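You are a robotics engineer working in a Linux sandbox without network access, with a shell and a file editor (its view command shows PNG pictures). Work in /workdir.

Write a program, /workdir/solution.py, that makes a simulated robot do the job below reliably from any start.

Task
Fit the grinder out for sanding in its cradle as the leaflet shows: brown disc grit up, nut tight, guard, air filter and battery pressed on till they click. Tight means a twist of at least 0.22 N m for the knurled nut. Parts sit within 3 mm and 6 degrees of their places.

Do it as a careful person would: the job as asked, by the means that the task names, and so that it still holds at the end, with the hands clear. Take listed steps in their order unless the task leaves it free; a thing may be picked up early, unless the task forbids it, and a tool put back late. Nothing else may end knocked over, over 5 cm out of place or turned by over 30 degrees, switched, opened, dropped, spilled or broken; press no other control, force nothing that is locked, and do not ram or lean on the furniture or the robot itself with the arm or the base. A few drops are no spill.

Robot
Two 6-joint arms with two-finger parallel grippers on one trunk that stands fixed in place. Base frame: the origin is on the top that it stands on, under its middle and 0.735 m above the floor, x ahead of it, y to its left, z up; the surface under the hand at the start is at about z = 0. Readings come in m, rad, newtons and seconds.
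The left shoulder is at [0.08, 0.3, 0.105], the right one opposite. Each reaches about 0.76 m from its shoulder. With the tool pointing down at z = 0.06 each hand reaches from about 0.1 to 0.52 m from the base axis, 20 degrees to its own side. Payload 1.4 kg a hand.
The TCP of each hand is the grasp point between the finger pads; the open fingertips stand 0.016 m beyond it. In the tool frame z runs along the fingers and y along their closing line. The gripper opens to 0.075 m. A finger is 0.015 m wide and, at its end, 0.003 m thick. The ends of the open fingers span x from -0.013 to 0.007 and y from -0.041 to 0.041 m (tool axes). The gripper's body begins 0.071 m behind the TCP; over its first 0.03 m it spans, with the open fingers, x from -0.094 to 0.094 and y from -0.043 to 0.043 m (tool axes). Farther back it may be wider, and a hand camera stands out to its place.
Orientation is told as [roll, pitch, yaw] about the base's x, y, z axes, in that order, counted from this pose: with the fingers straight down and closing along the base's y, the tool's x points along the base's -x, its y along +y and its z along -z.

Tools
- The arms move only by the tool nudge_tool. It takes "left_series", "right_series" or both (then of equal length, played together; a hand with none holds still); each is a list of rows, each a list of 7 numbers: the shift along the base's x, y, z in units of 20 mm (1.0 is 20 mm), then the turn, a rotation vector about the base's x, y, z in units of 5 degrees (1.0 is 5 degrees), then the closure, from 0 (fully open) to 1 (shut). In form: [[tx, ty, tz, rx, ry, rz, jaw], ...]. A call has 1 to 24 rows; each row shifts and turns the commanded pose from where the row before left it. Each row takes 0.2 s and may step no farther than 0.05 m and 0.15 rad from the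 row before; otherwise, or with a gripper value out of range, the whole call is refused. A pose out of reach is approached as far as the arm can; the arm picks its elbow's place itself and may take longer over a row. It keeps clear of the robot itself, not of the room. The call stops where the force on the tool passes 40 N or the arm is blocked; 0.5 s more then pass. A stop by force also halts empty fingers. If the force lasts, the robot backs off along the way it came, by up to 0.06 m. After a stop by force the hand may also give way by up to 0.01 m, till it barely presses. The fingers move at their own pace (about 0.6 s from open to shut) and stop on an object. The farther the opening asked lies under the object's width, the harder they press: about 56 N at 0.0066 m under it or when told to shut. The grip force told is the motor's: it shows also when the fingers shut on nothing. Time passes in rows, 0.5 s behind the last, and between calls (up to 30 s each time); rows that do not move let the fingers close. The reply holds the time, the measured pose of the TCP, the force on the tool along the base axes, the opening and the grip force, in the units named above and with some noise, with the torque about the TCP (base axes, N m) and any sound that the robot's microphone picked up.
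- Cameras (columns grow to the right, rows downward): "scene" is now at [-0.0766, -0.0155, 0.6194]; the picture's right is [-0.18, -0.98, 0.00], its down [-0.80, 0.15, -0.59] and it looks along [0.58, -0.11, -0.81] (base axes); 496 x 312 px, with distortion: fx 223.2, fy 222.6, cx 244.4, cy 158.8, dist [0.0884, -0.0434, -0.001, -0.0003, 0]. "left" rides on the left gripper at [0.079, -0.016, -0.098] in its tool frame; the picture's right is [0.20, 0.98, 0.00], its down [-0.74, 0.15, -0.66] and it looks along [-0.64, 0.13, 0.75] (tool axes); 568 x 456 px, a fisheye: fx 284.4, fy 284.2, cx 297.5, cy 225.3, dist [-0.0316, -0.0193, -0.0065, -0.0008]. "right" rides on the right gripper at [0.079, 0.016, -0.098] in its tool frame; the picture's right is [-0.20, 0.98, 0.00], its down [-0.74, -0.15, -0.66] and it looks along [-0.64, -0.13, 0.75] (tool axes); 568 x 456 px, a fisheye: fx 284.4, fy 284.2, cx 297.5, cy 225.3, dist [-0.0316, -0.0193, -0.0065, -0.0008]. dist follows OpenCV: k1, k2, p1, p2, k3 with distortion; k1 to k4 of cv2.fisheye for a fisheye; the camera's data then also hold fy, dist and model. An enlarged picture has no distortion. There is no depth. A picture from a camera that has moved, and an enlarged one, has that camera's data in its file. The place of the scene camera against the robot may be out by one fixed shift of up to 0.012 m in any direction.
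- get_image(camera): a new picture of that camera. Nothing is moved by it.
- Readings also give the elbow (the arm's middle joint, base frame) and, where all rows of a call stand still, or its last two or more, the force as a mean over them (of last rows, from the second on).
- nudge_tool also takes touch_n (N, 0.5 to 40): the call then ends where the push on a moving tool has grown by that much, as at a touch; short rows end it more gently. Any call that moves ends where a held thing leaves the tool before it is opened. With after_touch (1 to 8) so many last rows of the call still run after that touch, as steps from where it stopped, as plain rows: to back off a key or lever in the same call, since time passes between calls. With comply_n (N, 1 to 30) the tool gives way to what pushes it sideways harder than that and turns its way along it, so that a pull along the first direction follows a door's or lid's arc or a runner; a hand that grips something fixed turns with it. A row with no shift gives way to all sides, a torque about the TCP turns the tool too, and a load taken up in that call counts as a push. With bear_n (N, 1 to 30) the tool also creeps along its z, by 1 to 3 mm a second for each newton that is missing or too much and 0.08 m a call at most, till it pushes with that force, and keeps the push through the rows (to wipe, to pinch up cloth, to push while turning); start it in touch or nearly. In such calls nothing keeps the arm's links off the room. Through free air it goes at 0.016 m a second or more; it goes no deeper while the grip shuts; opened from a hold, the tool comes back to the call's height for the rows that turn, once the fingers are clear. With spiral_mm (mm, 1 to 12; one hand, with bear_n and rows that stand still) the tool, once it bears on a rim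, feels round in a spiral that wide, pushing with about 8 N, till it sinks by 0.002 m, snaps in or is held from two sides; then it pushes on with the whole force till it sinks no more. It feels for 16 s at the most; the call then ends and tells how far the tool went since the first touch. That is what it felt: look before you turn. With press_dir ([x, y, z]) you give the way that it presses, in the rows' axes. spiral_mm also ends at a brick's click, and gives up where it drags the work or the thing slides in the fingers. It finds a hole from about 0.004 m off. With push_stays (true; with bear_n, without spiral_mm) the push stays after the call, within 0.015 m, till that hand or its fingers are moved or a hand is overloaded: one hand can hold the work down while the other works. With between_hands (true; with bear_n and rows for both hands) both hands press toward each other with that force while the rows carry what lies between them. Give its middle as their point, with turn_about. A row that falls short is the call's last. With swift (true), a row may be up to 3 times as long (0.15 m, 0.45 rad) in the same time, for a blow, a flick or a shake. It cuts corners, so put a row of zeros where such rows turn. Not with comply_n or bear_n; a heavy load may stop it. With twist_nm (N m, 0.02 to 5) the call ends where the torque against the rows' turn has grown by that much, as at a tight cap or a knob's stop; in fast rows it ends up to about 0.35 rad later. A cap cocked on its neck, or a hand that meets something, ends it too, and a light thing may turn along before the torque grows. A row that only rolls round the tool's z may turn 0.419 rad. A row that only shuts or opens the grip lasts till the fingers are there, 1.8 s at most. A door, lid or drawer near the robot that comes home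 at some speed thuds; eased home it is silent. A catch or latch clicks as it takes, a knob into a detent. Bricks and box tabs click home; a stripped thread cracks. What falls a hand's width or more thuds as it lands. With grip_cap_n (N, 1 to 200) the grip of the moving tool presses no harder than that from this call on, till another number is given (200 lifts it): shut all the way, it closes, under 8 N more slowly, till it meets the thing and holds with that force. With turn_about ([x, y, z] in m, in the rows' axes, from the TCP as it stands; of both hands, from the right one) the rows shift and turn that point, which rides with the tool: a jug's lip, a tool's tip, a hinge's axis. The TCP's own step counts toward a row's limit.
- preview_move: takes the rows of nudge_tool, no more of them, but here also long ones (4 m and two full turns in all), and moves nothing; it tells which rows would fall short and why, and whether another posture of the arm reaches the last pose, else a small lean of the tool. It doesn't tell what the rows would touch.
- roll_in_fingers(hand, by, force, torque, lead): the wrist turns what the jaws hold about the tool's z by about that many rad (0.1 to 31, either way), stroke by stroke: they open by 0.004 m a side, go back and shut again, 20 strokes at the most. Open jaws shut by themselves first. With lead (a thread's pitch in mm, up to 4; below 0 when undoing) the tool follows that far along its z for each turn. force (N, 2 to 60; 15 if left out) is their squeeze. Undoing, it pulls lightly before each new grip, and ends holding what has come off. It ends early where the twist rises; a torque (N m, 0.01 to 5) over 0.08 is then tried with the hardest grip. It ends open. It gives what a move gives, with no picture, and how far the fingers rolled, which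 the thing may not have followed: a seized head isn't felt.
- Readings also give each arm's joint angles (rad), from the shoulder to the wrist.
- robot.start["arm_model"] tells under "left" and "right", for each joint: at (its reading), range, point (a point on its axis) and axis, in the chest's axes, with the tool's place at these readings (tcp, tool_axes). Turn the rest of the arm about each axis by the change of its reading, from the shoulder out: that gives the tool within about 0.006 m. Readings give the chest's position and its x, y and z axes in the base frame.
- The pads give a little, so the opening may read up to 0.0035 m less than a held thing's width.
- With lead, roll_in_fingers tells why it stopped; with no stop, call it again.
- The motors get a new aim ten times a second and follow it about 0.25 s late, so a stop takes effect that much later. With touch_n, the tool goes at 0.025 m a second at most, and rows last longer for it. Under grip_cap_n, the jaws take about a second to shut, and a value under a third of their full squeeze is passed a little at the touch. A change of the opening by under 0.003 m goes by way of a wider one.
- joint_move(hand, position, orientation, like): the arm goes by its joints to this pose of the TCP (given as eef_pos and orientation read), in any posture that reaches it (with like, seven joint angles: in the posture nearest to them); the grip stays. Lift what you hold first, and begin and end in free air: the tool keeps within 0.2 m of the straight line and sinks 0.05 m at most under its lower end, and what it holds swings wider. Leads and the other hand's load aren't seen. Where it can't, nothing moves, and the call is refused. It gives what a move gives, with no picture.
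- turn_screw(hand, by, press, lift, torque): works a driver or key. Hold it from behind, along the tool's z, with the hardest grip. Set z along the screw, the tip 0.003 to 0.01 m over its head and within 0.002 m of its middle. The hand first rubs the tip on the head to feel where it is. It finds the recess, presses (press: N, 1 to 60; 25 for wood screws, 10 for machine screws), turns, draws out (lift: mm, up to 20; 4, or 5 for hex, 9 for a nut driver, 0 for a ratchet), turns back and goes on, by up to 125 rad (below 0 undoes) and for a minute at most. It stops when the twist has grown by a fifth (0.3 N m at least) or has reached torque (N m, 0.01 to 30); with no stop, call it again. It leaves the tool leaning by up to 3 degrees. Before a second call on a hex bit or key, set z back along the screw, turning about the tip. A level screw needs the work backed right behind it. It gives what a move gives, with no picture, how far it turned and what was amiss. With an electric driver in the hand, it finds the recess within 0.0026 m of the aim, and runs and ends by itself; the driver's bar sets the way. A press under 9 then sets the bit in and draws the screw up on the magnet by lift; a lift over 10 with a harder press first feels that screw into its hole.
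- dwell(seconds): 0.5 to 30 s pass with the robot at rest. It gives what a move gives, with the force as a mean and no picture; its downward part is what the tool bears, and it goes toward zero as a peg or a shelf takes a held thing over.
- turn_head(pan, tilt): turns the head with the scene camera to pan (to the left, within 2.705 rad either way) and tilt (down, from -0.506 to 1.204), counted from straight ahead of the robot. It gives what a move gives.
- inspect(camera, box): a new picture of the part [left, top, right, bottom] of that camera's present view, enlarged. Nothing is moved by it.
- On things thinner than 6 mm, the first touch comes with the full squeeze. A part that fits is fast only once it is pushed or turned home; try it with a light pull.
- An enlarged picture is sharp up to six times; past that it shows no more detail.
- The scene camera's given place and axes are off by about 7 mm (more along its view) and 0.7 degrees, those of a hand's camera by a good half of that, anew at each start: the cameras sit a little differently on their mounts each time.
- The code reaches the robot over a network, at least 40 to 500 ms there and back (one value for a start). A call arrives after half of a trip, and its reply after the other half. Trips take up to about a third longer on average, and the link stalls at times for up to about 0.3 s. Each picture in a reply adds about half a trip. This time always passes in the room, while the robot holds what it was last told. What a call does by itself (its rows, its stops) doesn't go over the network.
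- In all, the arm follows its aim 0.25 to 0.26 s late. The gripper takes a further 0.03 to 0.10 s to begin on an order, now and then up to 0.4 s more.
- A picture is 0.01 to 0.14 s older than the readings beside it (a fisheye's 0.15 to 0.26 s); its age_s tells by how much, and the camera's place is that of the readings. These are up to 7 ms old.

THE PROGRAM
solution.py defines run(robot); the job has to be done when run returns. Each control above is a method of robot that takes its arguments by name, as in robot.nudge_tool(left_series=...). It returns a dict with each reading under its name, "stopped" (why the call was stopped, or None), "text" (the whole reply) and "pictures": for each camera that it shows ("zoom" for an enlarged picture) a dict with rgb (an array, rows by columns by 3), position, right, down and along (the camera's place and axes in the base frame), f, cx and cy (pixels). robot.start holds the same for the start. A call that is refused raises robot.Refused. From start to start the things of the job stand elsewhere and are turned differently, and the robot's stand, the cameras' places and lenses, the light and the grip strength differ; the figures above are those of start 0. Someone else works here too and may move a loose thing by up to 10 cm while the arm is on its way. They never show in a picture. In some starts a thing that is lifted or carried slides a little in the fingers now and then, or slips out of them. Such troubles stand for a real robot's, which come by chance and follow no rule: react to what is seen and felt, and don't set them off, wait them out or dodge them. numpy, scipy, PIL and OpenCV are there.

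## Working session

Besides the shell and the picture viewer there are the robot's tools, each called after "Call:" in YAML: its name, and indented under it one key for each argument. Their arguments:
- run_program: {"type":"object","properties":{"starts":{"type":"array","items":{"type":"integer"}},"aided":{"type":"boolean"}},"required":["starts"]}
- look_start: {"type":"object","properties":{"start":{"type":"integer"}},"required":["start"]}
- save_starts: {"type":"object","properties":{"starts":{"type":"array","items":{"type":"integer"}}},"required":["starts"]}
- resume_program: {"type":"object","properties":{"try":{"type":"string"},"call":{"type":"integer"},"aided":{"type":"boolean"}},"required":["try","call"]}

Start 0 reads:
clock: 0.0
left_eef_pos: [0.3985, 0.2934, 0.1132]
left_orientation: [-0.01, 0.007, 0.005]
left_force: [0.8, -0.2, 0.2]
left_wrist_torque: [-0.01, -0.04, 0.04]
left_finger_gap: 0.0751
left_gripper_force: 0.1
left_joint angles: [0.012, 0.438, 0.0, 1.337, 1.374, 1.559, 0.017]
left_elbow: [0.1914, 0.2998, 0.3438]
right_eef_pos: [0.3983, -0.2938, 0.1216]
right_orientation: [0.016, 0.017, -0.009]
right_force: [0.7, 0.2, 0.1]
right_wrist_torque: [-0.01, -0.03, -0.01]
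right_finger_gap: 0.0747
right_gripper_force: 0.1
right_joint angles: [0.009, 0.452, 0.0, 1.286, 1.422, 1.555, 0.017]
right_elbow: [0.1961, -0.3002, 0.3429]
chest position: [0.0001, -0.0001, 0.1049]
chest axes: [[1.0, 0.0, 0.0], [0.0, 1.0, 0.0], [0.0, 0.0, 1.0]]
head pan, tilt: [-0.183, 0.944]
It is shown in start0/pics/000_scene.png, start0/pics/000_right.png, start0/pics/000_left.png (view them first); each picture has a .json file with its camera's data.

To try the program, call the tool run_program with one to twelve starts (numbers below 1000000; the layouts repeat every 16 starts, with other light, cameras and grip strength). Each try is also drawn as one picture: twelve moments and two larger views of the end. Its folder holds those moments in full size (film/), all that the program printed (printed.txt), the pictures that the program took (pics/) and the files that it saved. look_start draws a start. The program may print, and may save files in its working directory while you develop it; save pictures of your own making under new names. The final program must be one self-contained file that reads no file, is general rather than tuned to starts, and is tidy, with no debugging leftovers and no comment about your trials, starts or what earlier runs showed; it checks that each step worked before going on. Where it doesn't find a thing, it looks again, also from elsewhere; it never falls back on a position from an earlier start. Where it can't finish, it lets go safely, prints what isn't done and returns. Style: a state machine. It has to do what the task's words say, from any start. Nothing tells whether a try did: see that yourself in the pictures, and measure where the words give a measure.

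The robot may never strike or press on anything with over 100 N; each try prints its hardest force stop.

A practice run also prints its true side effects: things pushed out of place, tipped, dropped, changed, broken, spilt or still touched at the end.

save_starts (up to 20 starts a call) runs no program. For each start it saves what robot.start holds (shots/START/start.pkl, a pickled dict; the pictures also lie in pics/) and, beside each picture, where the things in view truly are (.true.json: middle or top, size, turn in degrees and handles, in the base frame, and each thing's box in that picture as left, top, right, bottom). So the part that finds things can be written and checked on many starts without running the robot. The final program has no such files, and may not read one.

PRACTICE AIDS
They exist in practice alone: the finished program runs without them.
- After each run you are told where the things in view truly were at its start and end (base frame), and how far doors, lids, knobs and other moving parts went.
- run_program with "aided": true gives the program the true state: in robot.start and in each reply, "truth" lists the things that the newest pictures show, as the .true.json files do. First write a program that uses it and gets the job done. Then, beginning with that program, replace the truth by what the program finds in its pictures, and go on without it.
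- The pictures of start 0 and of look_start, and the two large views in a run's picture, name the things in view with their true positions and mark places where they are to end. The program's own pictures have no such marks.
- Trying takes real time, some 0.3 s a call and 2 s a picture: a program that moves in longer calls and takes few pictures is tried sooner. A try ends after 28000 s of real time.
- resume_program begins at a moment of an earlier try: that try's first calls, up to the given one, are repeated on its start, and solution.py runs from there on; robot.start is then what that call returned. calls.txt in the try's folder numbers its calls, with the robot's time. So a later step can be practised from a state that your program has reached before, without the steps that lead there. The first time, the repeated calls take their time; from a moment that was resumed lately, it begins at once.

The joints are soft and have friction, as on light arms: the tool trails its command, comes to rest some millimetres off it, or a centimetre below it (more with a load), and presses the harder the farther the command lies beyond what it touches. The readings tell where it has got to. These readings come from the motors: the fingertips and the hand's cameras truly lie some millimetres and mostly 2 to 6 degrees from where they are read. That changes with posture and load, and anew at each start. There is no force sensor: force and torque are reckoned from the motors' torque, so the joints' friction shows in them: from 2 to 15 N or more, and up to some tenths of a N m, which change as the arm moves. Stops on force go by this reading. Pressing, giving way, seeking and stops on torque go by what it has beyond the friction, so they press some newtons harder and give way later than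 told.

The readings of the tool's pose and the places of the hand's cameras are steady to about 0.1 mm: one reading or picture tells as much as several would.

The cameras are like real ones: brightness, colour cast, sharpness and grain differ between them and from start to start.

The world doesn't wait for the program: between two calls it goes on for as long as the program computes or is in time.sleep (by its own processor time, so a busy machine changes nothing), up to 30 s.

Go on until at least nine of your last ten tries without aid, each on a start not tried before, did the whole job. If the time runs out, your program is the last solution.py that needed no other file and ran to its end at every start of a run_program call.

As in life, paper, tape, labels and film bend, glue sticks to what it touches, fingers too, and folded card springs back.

```bash
cd /workdir; ls -laR . | head -50; cat start0/pics/*.json; nproc; free -g; python3 -V
```

```text
.:
total 16
drwxr-xr-x  4 agent agent 4096 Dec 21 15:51 .
drwxr-xr-x 22 root  root  4096 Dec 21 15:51 ..
drwxr-xr-x  2 agent agent 4096 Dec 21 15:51 pics
drwxr-xr-x  3 agent agent 4096 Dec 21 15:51 start0

./pics:
total 8
drwxr-xr-x 2 agent agent 4096 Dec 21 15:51 .
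drwxr-xr-x 4 agent agent 4096 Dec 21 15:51 ..

./start0:
total 12
drwxr-xr-x 3 agent agent 4096 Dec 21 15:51 .
drwxr-xr-x 4 agent agent 4096 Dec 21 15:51 ..
drwxr-xr-x 2 agent agent 4096 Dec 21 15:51 pics

./start0/pics:
total 872
drwxr-xr-x 2 agent agent   4096 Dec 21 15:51 .
drwxr-xr-x 3 agent agent   4096 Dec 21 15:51 ..
-rw-r--r-- 1 agent agent    277 Jan  1  1970 000_left.json
-rw-r--r-- 1 agent agent 318663 Jan  1  1970 000_left.png
-rw-r--r-- 1 agent agent    279 Jan  1  1970 000_right.json
-rw-r--r-- 1 agent agent 303971 Jan  1  1970 000_right.png
-rw-r--r-- 1 agent agent    278 Jan  1  1970 000_scene.json
-rw-r--r-- 1 agent agent 242192 Jan  1  1970 000_scene.png
{"position": [0.3205, 0.2767, 0.2118], "right": [-0.2082, 0.9781, -0.0093], "down": [0.7418, 0.164, 0.6503], "along": [0.6376, 0.1285, -0.7597], "f": 284.4, "cx": 297.5, "cy": 225.3, "fy": 284.2, "dist": [-0.0316, -0.0193, -0.0065, -0.0008], "model": "fisheye", "age_s": 0.209}{"position": [0.3212, -0.2781, 0.2208], "right": [0.2112, 0.9774, 0.0112], "down": [0.7483, -0.1691, 0.6414], "along": [0.6287, -0.1271, -0.7671], "f": 284.4, "cx": 297.5, "cy": 225.3, "fy": 284.2, "dist": [-0.0316, -0.0193, -0.0065, -0.0008], "model": "fisheye", "age_s": 0.205}{"position": [-0.0766, -0.0155, 0.6194], "right": [-0.1819, -0.9833, 0.0], "down": [-0.7964, 0.1474, -0.5865], "along": [0.5767, -0.1067, -0.81], "f": 223.2, "cx": 244.4, "cy": 158.8, "fy": 222.6, "dist": [0.0884, -0.0434, -0.001, -0.0003, 0], "model": "radial", "age_s": 0.028}2
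               total        used        free      shared  buff/cache   available
Mem:               3           0           3           0           0           3
Swap:              0           0           0
Python 3.13.15
```

View /workdir/start0/pics/000_scene.png

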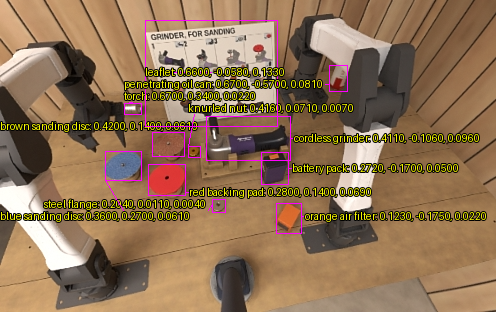

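View /workdir/start0/pics/000_right.png

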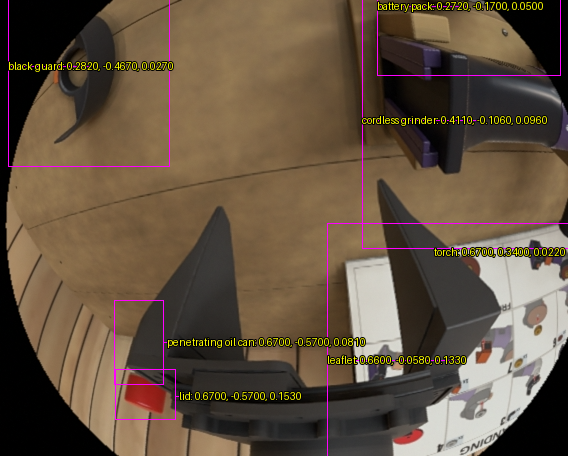

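View /workdir/start0/pics/000_left.png

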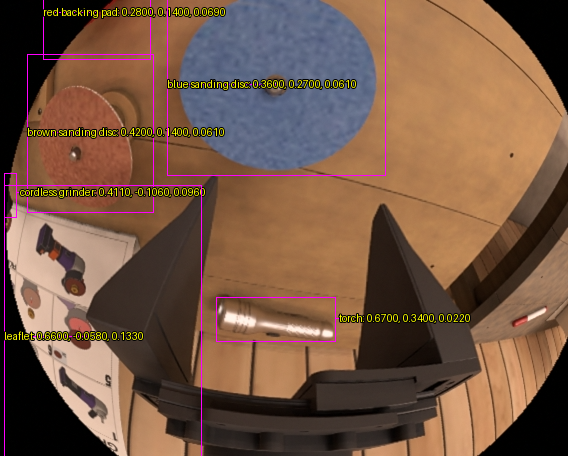

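Call:
save_starts:
  starts: [0,1,2,3,4,5,6,7,8,9,10,11,12,13,14,15]

```text
shots/0: start.pkl, pics/000_scene.true.json, pics/000_right.true.json, pics/000_left.true.json
shots/1: start.pkl, pics/000_scene.true.json, pics/000_right.true.json, pics/000_left.true.json
shots/2: start.pkl, pics/000_scene.true.json, pics/000_right.true.json, pics/000_left.true.json
shots/3: start.pkl, pics/000_scene.true.json, pics/000_right.true.json, pics/000_left.true.json
shots/4: start.pkl, pics/000_scene.true.json, pics/000_right.true.json, pics/000_left.true.json
shots/5: start.pkl, pics/000_scene.true.json, pics/000_right.true.json, pics/000_left.true.json
shots/6: start.pkl, pics/000_scene.true.json, pics/000_right.true.json, pics/000_left.true.json
shots/7: start.pkl, pics/000_scene.true.json, pics/000_right.true.json, pics/000_left.true.json
shots/8: start.pkl, pics/000_scene.true.json, pics/000_right.true.json, pics/000_left.true.json
shots/9: start.pkl, pics/000_scene.true.json, pics/000_right.true.json, pics/000_left.true.json
shots/10: start.pkl, pics/000_scene.true.json, pics/000_right.true.json, pics/000_left.true.json
shots/11: start.pkl, pics/000_scene.true.json, pics/000_right.true.json, pics/000_left.true.json
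shots/12: start.pkl, pics/000_scene.true.json, pics/000_right.true.json, pics/000_left.true.json
shots/13: start.pkl, pics/000_scene.true.json, pics/000_right.true.json, pics/000_left.true.json
shots/14: start.pkl, pics/000_scene.true.json, pics/000_right.true.json, pics/000_left.true.json
shots/15: start.pkl, pics/000_scene.true.json, pics/000_right.true.json, pics/000_left.true.json
```

```bash
cd /workdir; cat > solution.py <<'E'
import numpy as np, pickle
from PIL import Image
def run(robot):
    print({k:v for k,v in robot.start.items() if k not in('pictures',)})
    print([m for m in dir(robot) if not m.startswith('_')])
    for i,box in enumerate([[140,15,285,110],[145,20,215,70],[205,20,280,70],[145,55,215,105],[205,55,280,105],[195,105,300,185],[95,120,215,215],[200,185,310,240]]):
        r=robot.inspect(camera='scene',box=box)
        print(r['text'])
        p=r['pictures']['zoom']
        print({k:v for k,v in p.items() if k!='rgb'},p['rgb'].shape)
        Image.fromarray(p['rgb']).save(f'z{i}.png')
E
```

```text
(no output)
```

Call:
run_program:
  starts: [0]
  aided: true

```text
start 0: the program ran to its end; ended at 4 s after 8 calls; force stops 0; side effects: none; picture: runs/002_start0/film.png
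truly, at the start (base frame, m): steel flange middle [0.204, 0.011, 0.004], turned 80.0 degrees; red backing pad middle [0.28, 0.14, 0.069], turned -90.0 degrees; brown sanding disc middle [0.42, 0.14, 0.061], turned -90.0 degrees; black guard middle [0.282, -0.467, 0.027], turned 73.0 degrees; knurled nut middle [0.416, 0.071, 0.007], turned -121.0 degrees; orange air filter middle [0.123, -0.175, 0.022], turned 45.0 degrees; battery pack middle [0.272, -0.17, 0.05], turned -176.0 degrees; blue sanding disc middle [0.36, 0.27, 0.061], turned -90.0 degrees; cordless grinder middle [0.411, -0.106, 0.096], turned -90.0 degrees; torch middle [0.67, 0.34, 0.022], turned -102.0 degrees; leaflet middle [0.66, -0.058, 0.133], turned -89.0 degrees; lid middle [0.67, -0.57, 0.153], turned -80.0 degrees; penetrating oil can middle [0.67, -0.57, 0.081], turned -80.0 degrees
truly, at the end (base frame, m): steel flange middle [0.204, 0.011, 0.004], turned 80.0 degrees; red backing pad middle [0.28, 0.14, 0.069], turned -90.0 degrees; brown sanding disc middle [0.42, 0.14, 0.061], turned -90.0 degrees; black guard middle [0.282, -0.467, 0.027], turned 73.0 degrees; knurled nut middle [0.416, 0.071, 0.007], turned -121.0 degrees; orange air filter middle [0.123, -0.175, 0.022], turned 45.0 degrees; battery pack middle [0.272, -0.17, 0.05], turned -176.0 degrees; blue sanding disc middle [0.36, 0.27, 0.061], turned -90.0 degrees; cordless grinder middle [0.411, -0.106, 0.096], turned -90.0 degrees; torch middle [0.67, 0.34, 0.022], turned -102.0 degrees; leaflet middle [0.66, -0.058, 0.133], turned -89.0 degrees; lid middle [0.67, -0.57, 0.153], turned -80.0 degrees; penetrating oil can middle [0.67, -0.57, 0.081], turned -80.0 degrees
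], 'tool_axes': [[-0.9998, 0.0086, 0.0181], [0.0088, 0.9999, 0.0149], [-0.018, 0.015, -0.9997]]}}}
['Refused', 'start']
3.39 times; it has an f, cx and cy of its own
{'position': array([-0.0766, -0.0155,  0.6194]), 'right': array([-0.1819, -0.9833,  0.    ]), 'down': array([-0.7964,  0.1474, -0.5865]), 'along': array([ 0.5767, -0.1067, -0.81  ]), 'f': 756.5, 'cx': 352.8, 'cy': 473.9, 'age_s': 0.045} (312, 496, 3)
6.43 times; it has an f, cx and cy of its own
{'position': array([-0.0766, -0.0155,  0.6194]), 'right': array([-0.1819, -0.9833,  0.    ]), 'down': array([-0.7964,  0.1474, -0.5865]), 'along': array([ 0.5767, -0.1067, -0.81  ]), 'f': 1434.7, 'cx': 651.1, 'cy': 868.7, 'age_s': 0.025} (312, 496, 3)
6.54 times; it has an f, cx and cy of its own
{'position': array([-0.0766, -0.0155,  0.6194]), 'right': array([-0.1819, -0.9833,  0.    ]), 'down': array([-0.7964,  0.1474, -0.5865]), 'along': array([ 0.5767, -0.1067, -0.81  ]), 'f': 1458.7, 'cx': 259.9, 'cy': 884.2, 'age_s': 0.036} (312, 496, 3)
6.32 times; it has an f, cx and cy of its own
{'position': array([-0.0766, -0.0155,  0.6194]), 'right': array([-0.1819, -0.9833,  0.    ]), 'down': array([-0.7964,  0.1474, -0.5865]), 'along': array([ 0.5767, -0.1067, -0.81  ]), 'f': 1411.6, 'cx': 647.1, 'cy': 645.7, 'age_s': 0.03} (312, 496, 3)
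6.40 times; it has an f, cx and cy of its own
{'position': array([-0.0766, -0.0155,  0.6194]), 'right': array([-0.1819, -0.9833,  0.    ]), 'down': array([-0.7964,  0.1474, -0.5865]), 'along': array([ 0.5767, -0.1067, -0.81  ]), 'f': 1427.7, 'cx': 259.9, 'cy': 653.6, 'age_s': 0.014} (312, 496, 3)
3.90 times; it has an f, cx and cy of its own
{'position': array([-0.0766, -0.0155,  0.6194]), 'right': array([-0.1819, -0.9833,  0.    ]), 'down': array([-0.7964,  0.1474, -0.5865]), 'along': array([ 0.5767, -0.1067, -0.81  ]), 'f': 870.3, 'cx': 236.0, 'cy': 209.1, 'age_s': 0.035} (312, 496, 3)
3.29 times; it has an f, cx and cy of its own
{'position': array([-0.0766, -0.0155,  0.6194]), 'right': array([-0.1819, -0.9833,  0.    ]), 'down': array([-0.7964,  0.1474, -0.5865]), 'along': array([ 0.5767, -0.1067, -0.81  ]), 'f': 734.2, 'cx': 534.4, 'cy': 127.2, 'age_s': 0.019} (312, 496, 3)
4.54 times; it has an f, cx and cy of its own
{'position': array([-0.0766, -0.0155,  0.6194]), 'right': array([-0.1819, -0.9833,  0.    ]), 'down': array([-0.7964,  0.1474, -0.5865]), 'along': array([ 0.5767, -0.1067, -0.81  ]), 'f': 1013.1, 'cx': 200.4, 'cy': -86.5, 'age_s': 0.016} (312, 496, 3)
```

```bash
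cd /workdir; ls -R runs | head -60; cat runs/002_start0/printed.txt | head -c 9000; ls shots/0 shots/0/pics; cat shots/0/pics/000_scene.true.json
```

```text
runs:
002_start0

runs/002_start0:
calls.txt
film
film.png
pics
printed.txt
solution.py
z0.png
z1.png
z2.png
z3.png
z4.png
z5.png
z6.png
z7.png

runs/002_start0/film:
00_0s.png
01_0s.png
02_0s.png
03_0s.png
04_0s.png
05_0s.png
06_4s.png
07_4s.png
08_4s.png
09_4s.png
10_4s.png
11_4s.png

runs/002_start0/pics:
000_left.json
000_left.png
000_right.json
000_right.png
000_scene.json
000_scene.png
001_zoom.json
001_zoom.png
002_zoom.json
002_zoom.png
003_zoom.json
003_zoom.png
004_zoom.json
004_zoom.png
005_zoom.json
005_zoom.png
006_zoom.json
006_zoom.png
007_zoom.json
007_zoom.png
008_zoom.json
008_zoom.png
{'stopped': None, 'text': 'clock: 0.0\nleft_eef_pos: [0.3985, 0.2934, 0.1132]\nleft_orientation: [-0.01, 0.007, 0.005]\nleft_force: [0.8, -0.2, 0.2]\nleft_wrist_torque: [-0.01, -0.04, 0.04]\nleft_finger_gap: 0.0751\nleft_gripper_force: 0.1\nleft_joint angles: [0.012, 0.438, 0.0, 1.337, 1.374, 1.559, 0.017]\nleft_elbow: [0.1914, 0.2998, 0.3438]\nright_eef_pos: [0.3983, -0.2938, 0.1216]\nright_orientation: [0.016, 0.017, -0.009]\nright_force: [0.7, 0.2, 0.1]\nright_wrist_torque: [-0.01, -0.03, -0.01]\nright_finger_gap: 0.0747\nright_gripper_force: 0.1\nright_joint angles: [0.009, 0.452, 0.0, 1.286, 1.422, 1.555, 0.017]\nright_elbow: [0.1961, -0.3002, 0.3429]\nchest position: [0.0001, -0.0001, 0.1049]\nchest axes: [[1.0, 0.0, 0.0], [0.0, 1.0, 0.0], [0.0, 0.0, 1.0]]\nhead pan, tilt: [-0.183, 0.944]', 'clock': 0.0, 'left_eef_pos': [0.3985, 0.2934, 0.1132], 'left_orientation': [-0.01, 0.007, 0.005], 'left_force': [0.8, -0.2, 0.2], 'left_wrist_torque': [-0.01, -0.04, 0.04], 'left_finger_gap': 0.0751, 'left_gripper_force':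 0.1, 'left_joint angles': [0.012, 0.438, 0.0, 1.337, 1.374, 1.559, 0.017], 'left_elbow': [0.1914, 0.2998, 0.3438], 'right_eef_pos': [0.3983, -0.2938, 0.1216], 'right_orientation': [0.016, 0.017, -0.009], 'right_force': [0.7, 0.2, 0.1], 'right_wrist_torque': [-0.01, -0.03, -0.01], 'right_finger_gap': 0.0747, 'right_gripper_force': 0.1, 'right_joint angles': [0.009, 0.452, 0.0, 1.286, 1.422, 1.555, 0.017], 'right_elbow': [0.1961, -0.3002, 0.3429], 'chest position': [0.0001, -0.0001, 0.1049], 'chest axes': [[1.0, 0.0, 0.0], [0.0, 1.0, 0.0], [0.0, 0.0, 1.0]], 'head pan, tilt': [-0.183, 0.944], 'truth': [{'name': 'steel flange', 'centre': [0.204, 0.011, 0.004], 'size': [0.038, 0.038, 0.008], 'yaw': 80.0, 'tilt': 0, 'foot_top_z': [0.0, 0.008]}, {'name': 'red backing pad', 'centre': [0.28, 0.14, 0.069], 'size': [0.1, 0.1, 0.018], 'yaw': -90.0, 'tilt': 0, 'foot_top_z': [0.06, 0.078]}, {'name': 'brown sanding disc', 'centre': [0.42, 0.14, 0.061], 'size': [0.1, 0.1, 0.001], 'yaw': -90.0, 'tilt': 0, 'foot_top_z': [0.06, 0.061]}, {'name': 'black guard', 'centre': [0.282, -0.467, 0.027], 'size': [0.095, 0.118, 0.054], 'yaw': 73.0, 'tilt': 0, 'foot_top_z': [0.0, 0.054]}, {'name': 'knurled nut', 'centre': [0.416, 0.071, 0.007], 'size': [0.04, 0.04, 0.014], 'yaw': -121.0, 'tilt': 0, 'foot_top_z': [0.0, 0.014]}, {'name': 'orange air filter', 'centre': [0.123, -0.175, 0.022], 'size': [0.042, 0.057, 0.044], 'yaw': 45.0, 'tilt': 0, 'foot_top_z': [0.0, 0.044]}, {'name': 'battery pack', 'centre': [0.272, -0.17, 0.05], 'size': [0.052, 0.062, 0.1], 'yaw': -176.0, 'tilt': 0, 'foot_top_z': [0.0, 0.1]}, {'name': 'blue sanding disc', 'centre': [0.36, 0.27, 0.061], 'size': [0.1, 0.1, 0.001], 'yaw': -90.0, 'tilt': 0, 'foot_top_z': [0.06, 0.061]}, {'name': 'cordless grinder', 'centre': [0.411, -0.106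, 0.096], 'size': [0.254, 0.167, 0.136], 'yaw': -90.0, 'tilt': 0, 'foot_top_z': [0.028, 0.164]}, {'name': 'torch', 'centre': [0.67, 0.34, 0.022], 'size': [0.167, 0.044, 0.044], 'yaw': -102.0, 'tilt': 0, 'foot_top_z': [0.0, 0.044], 'handles': [[0.674, 0.363, 0.018]]}, {'name': 'leaflet', 'centre': [0.66, -0.058, 0.133], 'size': [0.42, 0.193, 0.265], 'yaw': -89.0, 'tilt': 0, 'foot_top_z': [0.0, 0.265]}, {'name': 'lid', 'centre': [0.67, -0.57, 0.153], 'size': [0.066, 0.066, 0.046], 'yaw': -80.0, 'tilt': 0, 'foot_top_z': [0.13, 0.176]}, {'name': 'penetrating oil can', 'centre': [0.67, -0.57, 0.081], 'size': [0.066, 0.066, 0.162], 'yaw': -80.0, 'tilt': 0, 'foot_top_z': [0.0, 0.162]}], 'arm_model': {'left': {'at': [0.01152, 0.43773, 0.0, 1.33745, 1.37323, 1.55945, 0.01676], 'range': [[-2.58309, 3.01942], [-1.53589, 2.05949], [0.0, 0.0], [0.03491, 3.05433], [-1.53589, 1.53589], [0.03491, 3.10669], [-2.05949, 2.05949]], 'point': [[0.06, 0.3, -0.0409], [0.08, 0.2997, 0.0], [0.08, 0.2997, 0.0], [0.1919, 0.2984, 0.2391], [0.444, 0.2955, 0.2482], [0.483, 0.2951, 0.1739], [0.4432, 0.2952, 0.1389]], 'axis': [[0.0, 0.0, -1.0], [0.0116, 0.9999, 0.0], [0.0, 0.0, 0.0], [0.0116, 0.9999, 0.0], [0.0116, 0.9999, 0.0], [0.9999, -0.0116, -0.0068], [0.007, 0.0113, 0.9999]], 'slides': [False, False, False, False, False, False, False], 'tcp': [0.3983, 0.2934, 0.0082], 'tool_axes': [[-1.0, -0.0051, 0.007], [-0.0052, 0.9999, -0.0113], [-0.007, -0.0113, -0.9999]]}, 'right': {'at': [0.00873, 0.45134, 0.0, 1.28578, 1.42244, 1.55561, 0.01728], 'range': [[-2.58309, 3.01942], [-1.53589, 2.05949], [0.0, 0.0], [0.03491, 3.05433], [-1.53589, 1.53589], [0.03491, 3.10669], [-2.05949, 2.05949]], 'point': [[0.06, -0.3, -0.0409], [0.08, -0.2998, 0.0], [0.08, -0.2998, 0.0], [0.1951, -0.2988, 0.2376], [0.4467, -0.2966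, 0.2562], [0.4848, -0.2963, 0.1815], [0.4447, -0.2961, 0.147]], 'axis': [[0.0, 0.0, 1.0], [-0.0087, 1.0, 0.0], [0.0, 0.0, 0.0], [-0.0087, 1.0, 0.0], [-0.0087, 1.0, 0.0], [-0.9998, -0.0087, 0.0178], [-0.018, 0.015, -0.9997]], 'slides': [False, False, False, False, False, False, False], 'tcp': [0.3984, -0.2938, 0.0168], 'tool_axes': [[-0.9998, 0.0086, 0.0181], [0.0088, 0.9999, 0.0149], [-0.018, 0.015, -0.9997]]}}}
['Refused', 'start']
3.39 times; it has an f, cx and cy of its own
{'position': array([-0.0766, -0.0155,  0.6194]), 'right': array([-0.1819, -0.9833,  0.    ]), 'down': array([-0.7964,  0.1474, -0.5865]), 'along': array([ 0.5767, -0.1067, -0.81  ]), 'f': 756.5, 'cx': 352.8, 'cy': 473.9, 'age_s': 0.045} (312, 496, 3)
6.43 times; it has an f, cx and cy of its own
{'position': array([-0.0766, -0.0155,  0.6194]), 'right': array([-0.1819, -0.9833,  0.    ]), 'down': array([-0.7964,  0.1474, -0.5865]), 'along': array([ 0.5767, -0.1067, -0.81  ]), 'f': 1434.7, 'cx': 651.1, 'cy': 868.7, 'age_s': 0.025} (312, 496, 3)
6.54 times; it has an f, cx and cy of its own
{'position': array([-0.0766, -0.0155,  0.6194]), 'right': array([-0.1819, -0.9833,  0.    ]), 'down': array([-0.7964,  0.1474, -0.5865]), 'along': array([ 0.5767, -0.1067, -0.81  ]), 'f': 1458.7, 'cx': 259.9, 'cy': 884.2, 'age_s': 0.036} (312, 496, 3)
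6.32 times; it has an f, cx and cy of its own
{'position': array([-0.0766, -0.0155,  0.6194]), 'right': array([-0.1819, -0.9833,  0.    ]), 'down': array([-0.7964,  0.1474, -0.5865]), 'along': array([ 0.5767, -0.1067, -0.81  ]), 'f': 1411.6, 'cx': 647.1, 'cy': 645.7, 'age_s': 0.03} (312, 496, 3)
6.40 times; it has an f, cx and cy of its own
{'position': array([-0.0766, -0.0155,  0.6194]), 'right': array([-0.1819, -0.9833,  0.    ]), 'down': array([-0.7964,  0.1474, -0.5865]), 'along': array([ 0.5767, -0.1067, -0.81  ]), 'f': 1427.7, 'cx': 259.9, 'cy': 653.6, 'age_s': 0.014} (312, 496, 3)
3.90 times; it has an f, cx and cy of its own
{'position': array([-0.0766, -0.0155,  0.6194]), 'right': array([-0.1819, -0.9833,  0.    ]), 'down': array([-0.7964,  0.1474, -0.5865]), 'along': array([ 0.5767, -0.1067, -0.81  ]), 'f': 870.3, 'cx': 236.0, 'cy': 209.1, 'age_s': 0.035} (312, 496, 3)
3.29 times; it has an f, cx and cy of its own
{'position': array([-0.0766, -0.0155,  0.6194]), 'right': array([-0.1819, -0.9833,  0.    ]), 'down': array([-0.7964,  0.1474, -0.5865]), 'along': array([ 0.5767, -0.1067, -0.81  ]), 'f': 734.2, 'cx': 534.4, 'cy': 127.2, 'age_s': 0.019} (312, 496, 3)
4.54 times; it has an f, cx and cy of its own
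{'position': array([-0.0766, -0.0155,  0.6194]), 'right': array([-0.1819, -0.9833,  0.    ]), 'down': array([-0.7964,  0.1474, -0.5865]), 'along': array([ 0.5767, -0.1067, -0.81  ]), 'f': 1013.1, 'cx': 200.4, 'cy': -86.5, 'age_s': 0.016} (312, 496, 3)
shots/0:
pics
start.pkl

shots/0/pics:
000_left.json
000_left.png
000_left.true.json
000_right.json
000_right.png
000_right.true.json
000_scene.json
000_scene.png
000_scene.true.json
{"time_s": 0.0, "things": [{"name": "steel flange", "centre": [0.204, 0.011, 0.004], "size": [0.038, 0.038, 0.008], "yaw": 80.0, "tilt": 0, "foot_top_z": [0.0, 0.008], "box": [212, 199, 225, 212]}, {"name": "red backing pad", "centre": [0.28, 0.14, 0.069], "size": [0.1, 0.1, 0.018], "yaw": -90.0, "tilt": 0, "foot_top_z": [0.06, 0.078], "box": [148, 164, 185, 195]}, {"name": "brown sanding disc", "centre": [0.42, 0.14, 0.061], "size": [0.1, 0.1, 0.001], "yaw": -90.0, "tilt": 0, "foot_top_z": [0.06, 0.061], "box": [152, 132, 184, 156]}, {"name": "black guard", "centre": [0.282, -0.467, 0.027], "size": [0.095, 0.118, 0.054], "yaw": 73.0, "tilt": 0, "foot_top_z": [0.0, 0.054]}, {"name": "knurled nut", "centre": [0.416, 0.071, 0.007], "size": [0.04, 0.04, 0.014], "yaw": -121.0, "tilt": 0, "foot_top_z": [0.0, 0.014], "box": [188, 146, 200, 157]}, {"name": "orange air filter", "centre": [0.123, -0.175, 0.022], "size": [0.042, 0.057, 0.044], "yaw": 45.0, "tilt": 0, "foot_top_z": [0.0, 0.044], "box": [276, 203, 301, 233]}, {"name": "battery pack", "centre": [0.272, -0.17, 0.05], "size": [0.052, 0.062, 0.1], "yaw": -176.0, "tilt": 0, "foot_top_z": [0.0, 0.1], "box": [261, 152, 288, 184]}, {"name": "blue sanding disc", "centre": [0.36, 0.27, 0.061], "size": [0.1, 0.1, 0.001], "yaw": -90.0, "tilt": 0, "foot_top_z": [0.06, 0.061], "box": [105, 151, 141, 180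]}, {"name": "cordless grinder", "centre": [0.411, -0.106, 0.096], "size": [0.254, 0.167, 0.136], "yaw": -90.0, "tilt": 0, "foot_top_z": [0.028, 0.164], "box": [206, 116, 290, 160]}, {"name": "torch", "centre": [0.67, 0.34, 0.022], "size": [0.167, 0.044, 0.044], "yaw": -102.0, "tilt": 0, "foot_top_z": [0.0, 0.044], "handles": [[0.674, 0.363, 0.018]], "box": [124, 103, 141, 114]}, {"name": "leaflet", "centre": [0.66, -0.058, 0.133], "size": [0.42, 0.193, 0.265], "yaw": -89.0, "tilt": 0, "foot_top_z": [0.0, 0.265], "box": [145, 20, 277, 126]}, {"name": "lid", "centre": [0.67, -0.57, 0.153], "size": [0.066, 0.066, 0.046], "yaw": -80.0, "tilt": 0, "foot_top_z": [0.13, 0.176]}, {"name": "penetrating oil can", "centre": [0.67, -0.57, 0.081], "size": [0.066, 0.066, 0.162], "yaw": -80.0, "tilt": 0, "foot_top_z": [0.0, 0.162], "box": [329, 65, 347, 91]}]}
```

View /workdir/runs/002_start0/film.png

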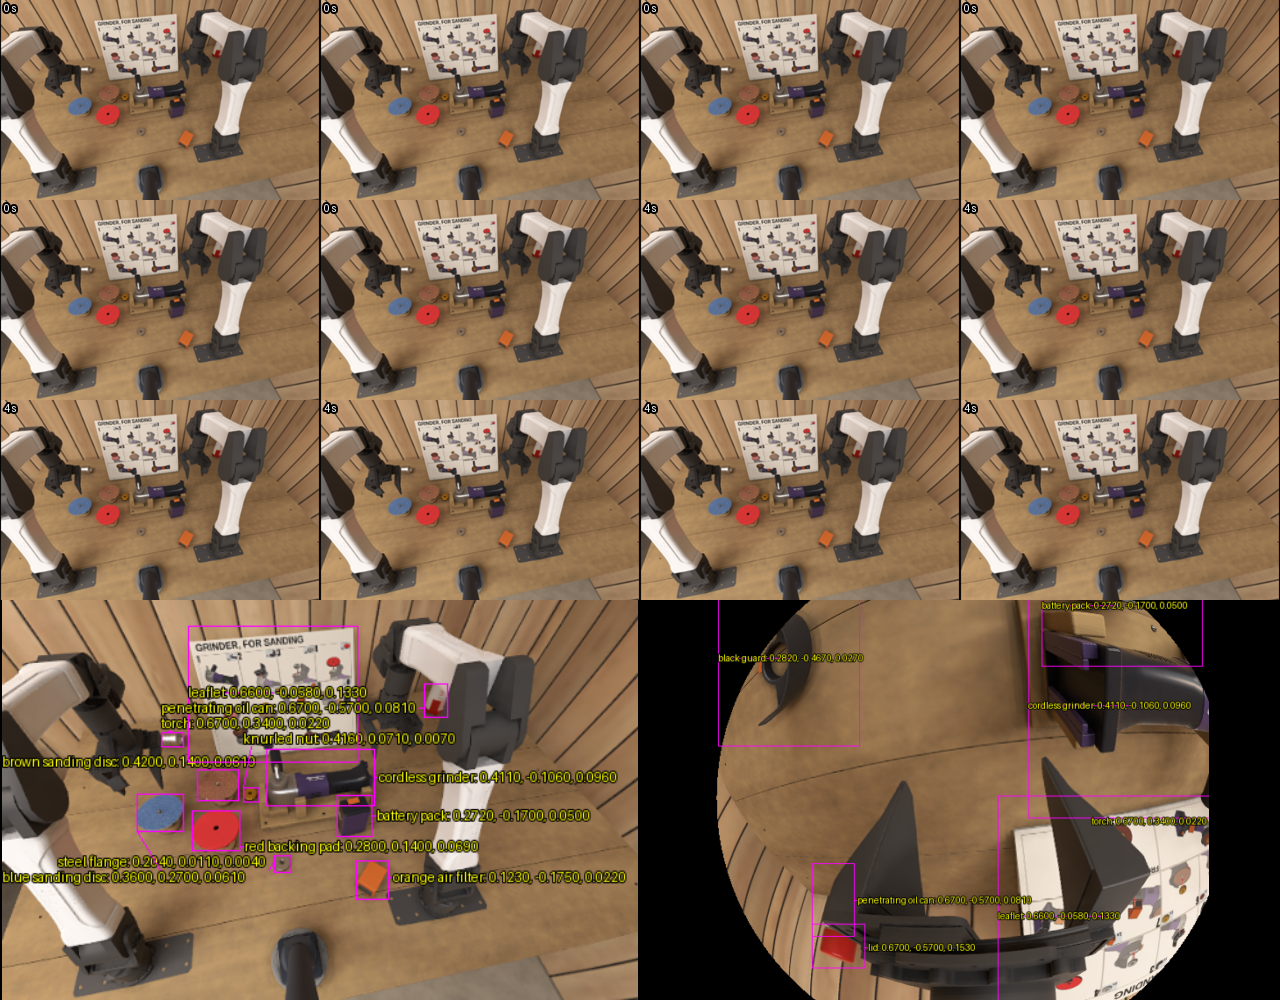

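```bash
cd /workdir; cat > mont.py <<'E'
import sys
from PIL import Image
def mont(files,out,cols=2,scale=1.0):
    ims=[Image.open(f).convert('RGB') for f in files]
    w=max(i.width for i in ims);h=max(i.height for i in ims)
    w=int(w*scale);h=int(h*scale)
    rows=(len(ims)+cols-1)//cols
    M=Image.new('RGB',(w*cols,h*rows))
    for k,i in enumerate(ims):
        M.paste(i.resize((int(i.width*scale),int(i.height*scale)),Image.LANCZOS),((k%cols)*w,(k//cols)*h))
    M.save(out)
if __name__=='__main__':
    mont(sys.argv[4:],sys.argv[1],int(sys.argv[2]),float(sys.argv[3]))
E
cd runs/002_start0; python3 ../../mont.py /tmp/a.png 2 1.6 z1.png z2.png z3.png z4.png;  python3 ../../mont.py /tmp/b.png 2 1.6 z0.png z5.png z6.png z7.png
```

```text
(no output)
```

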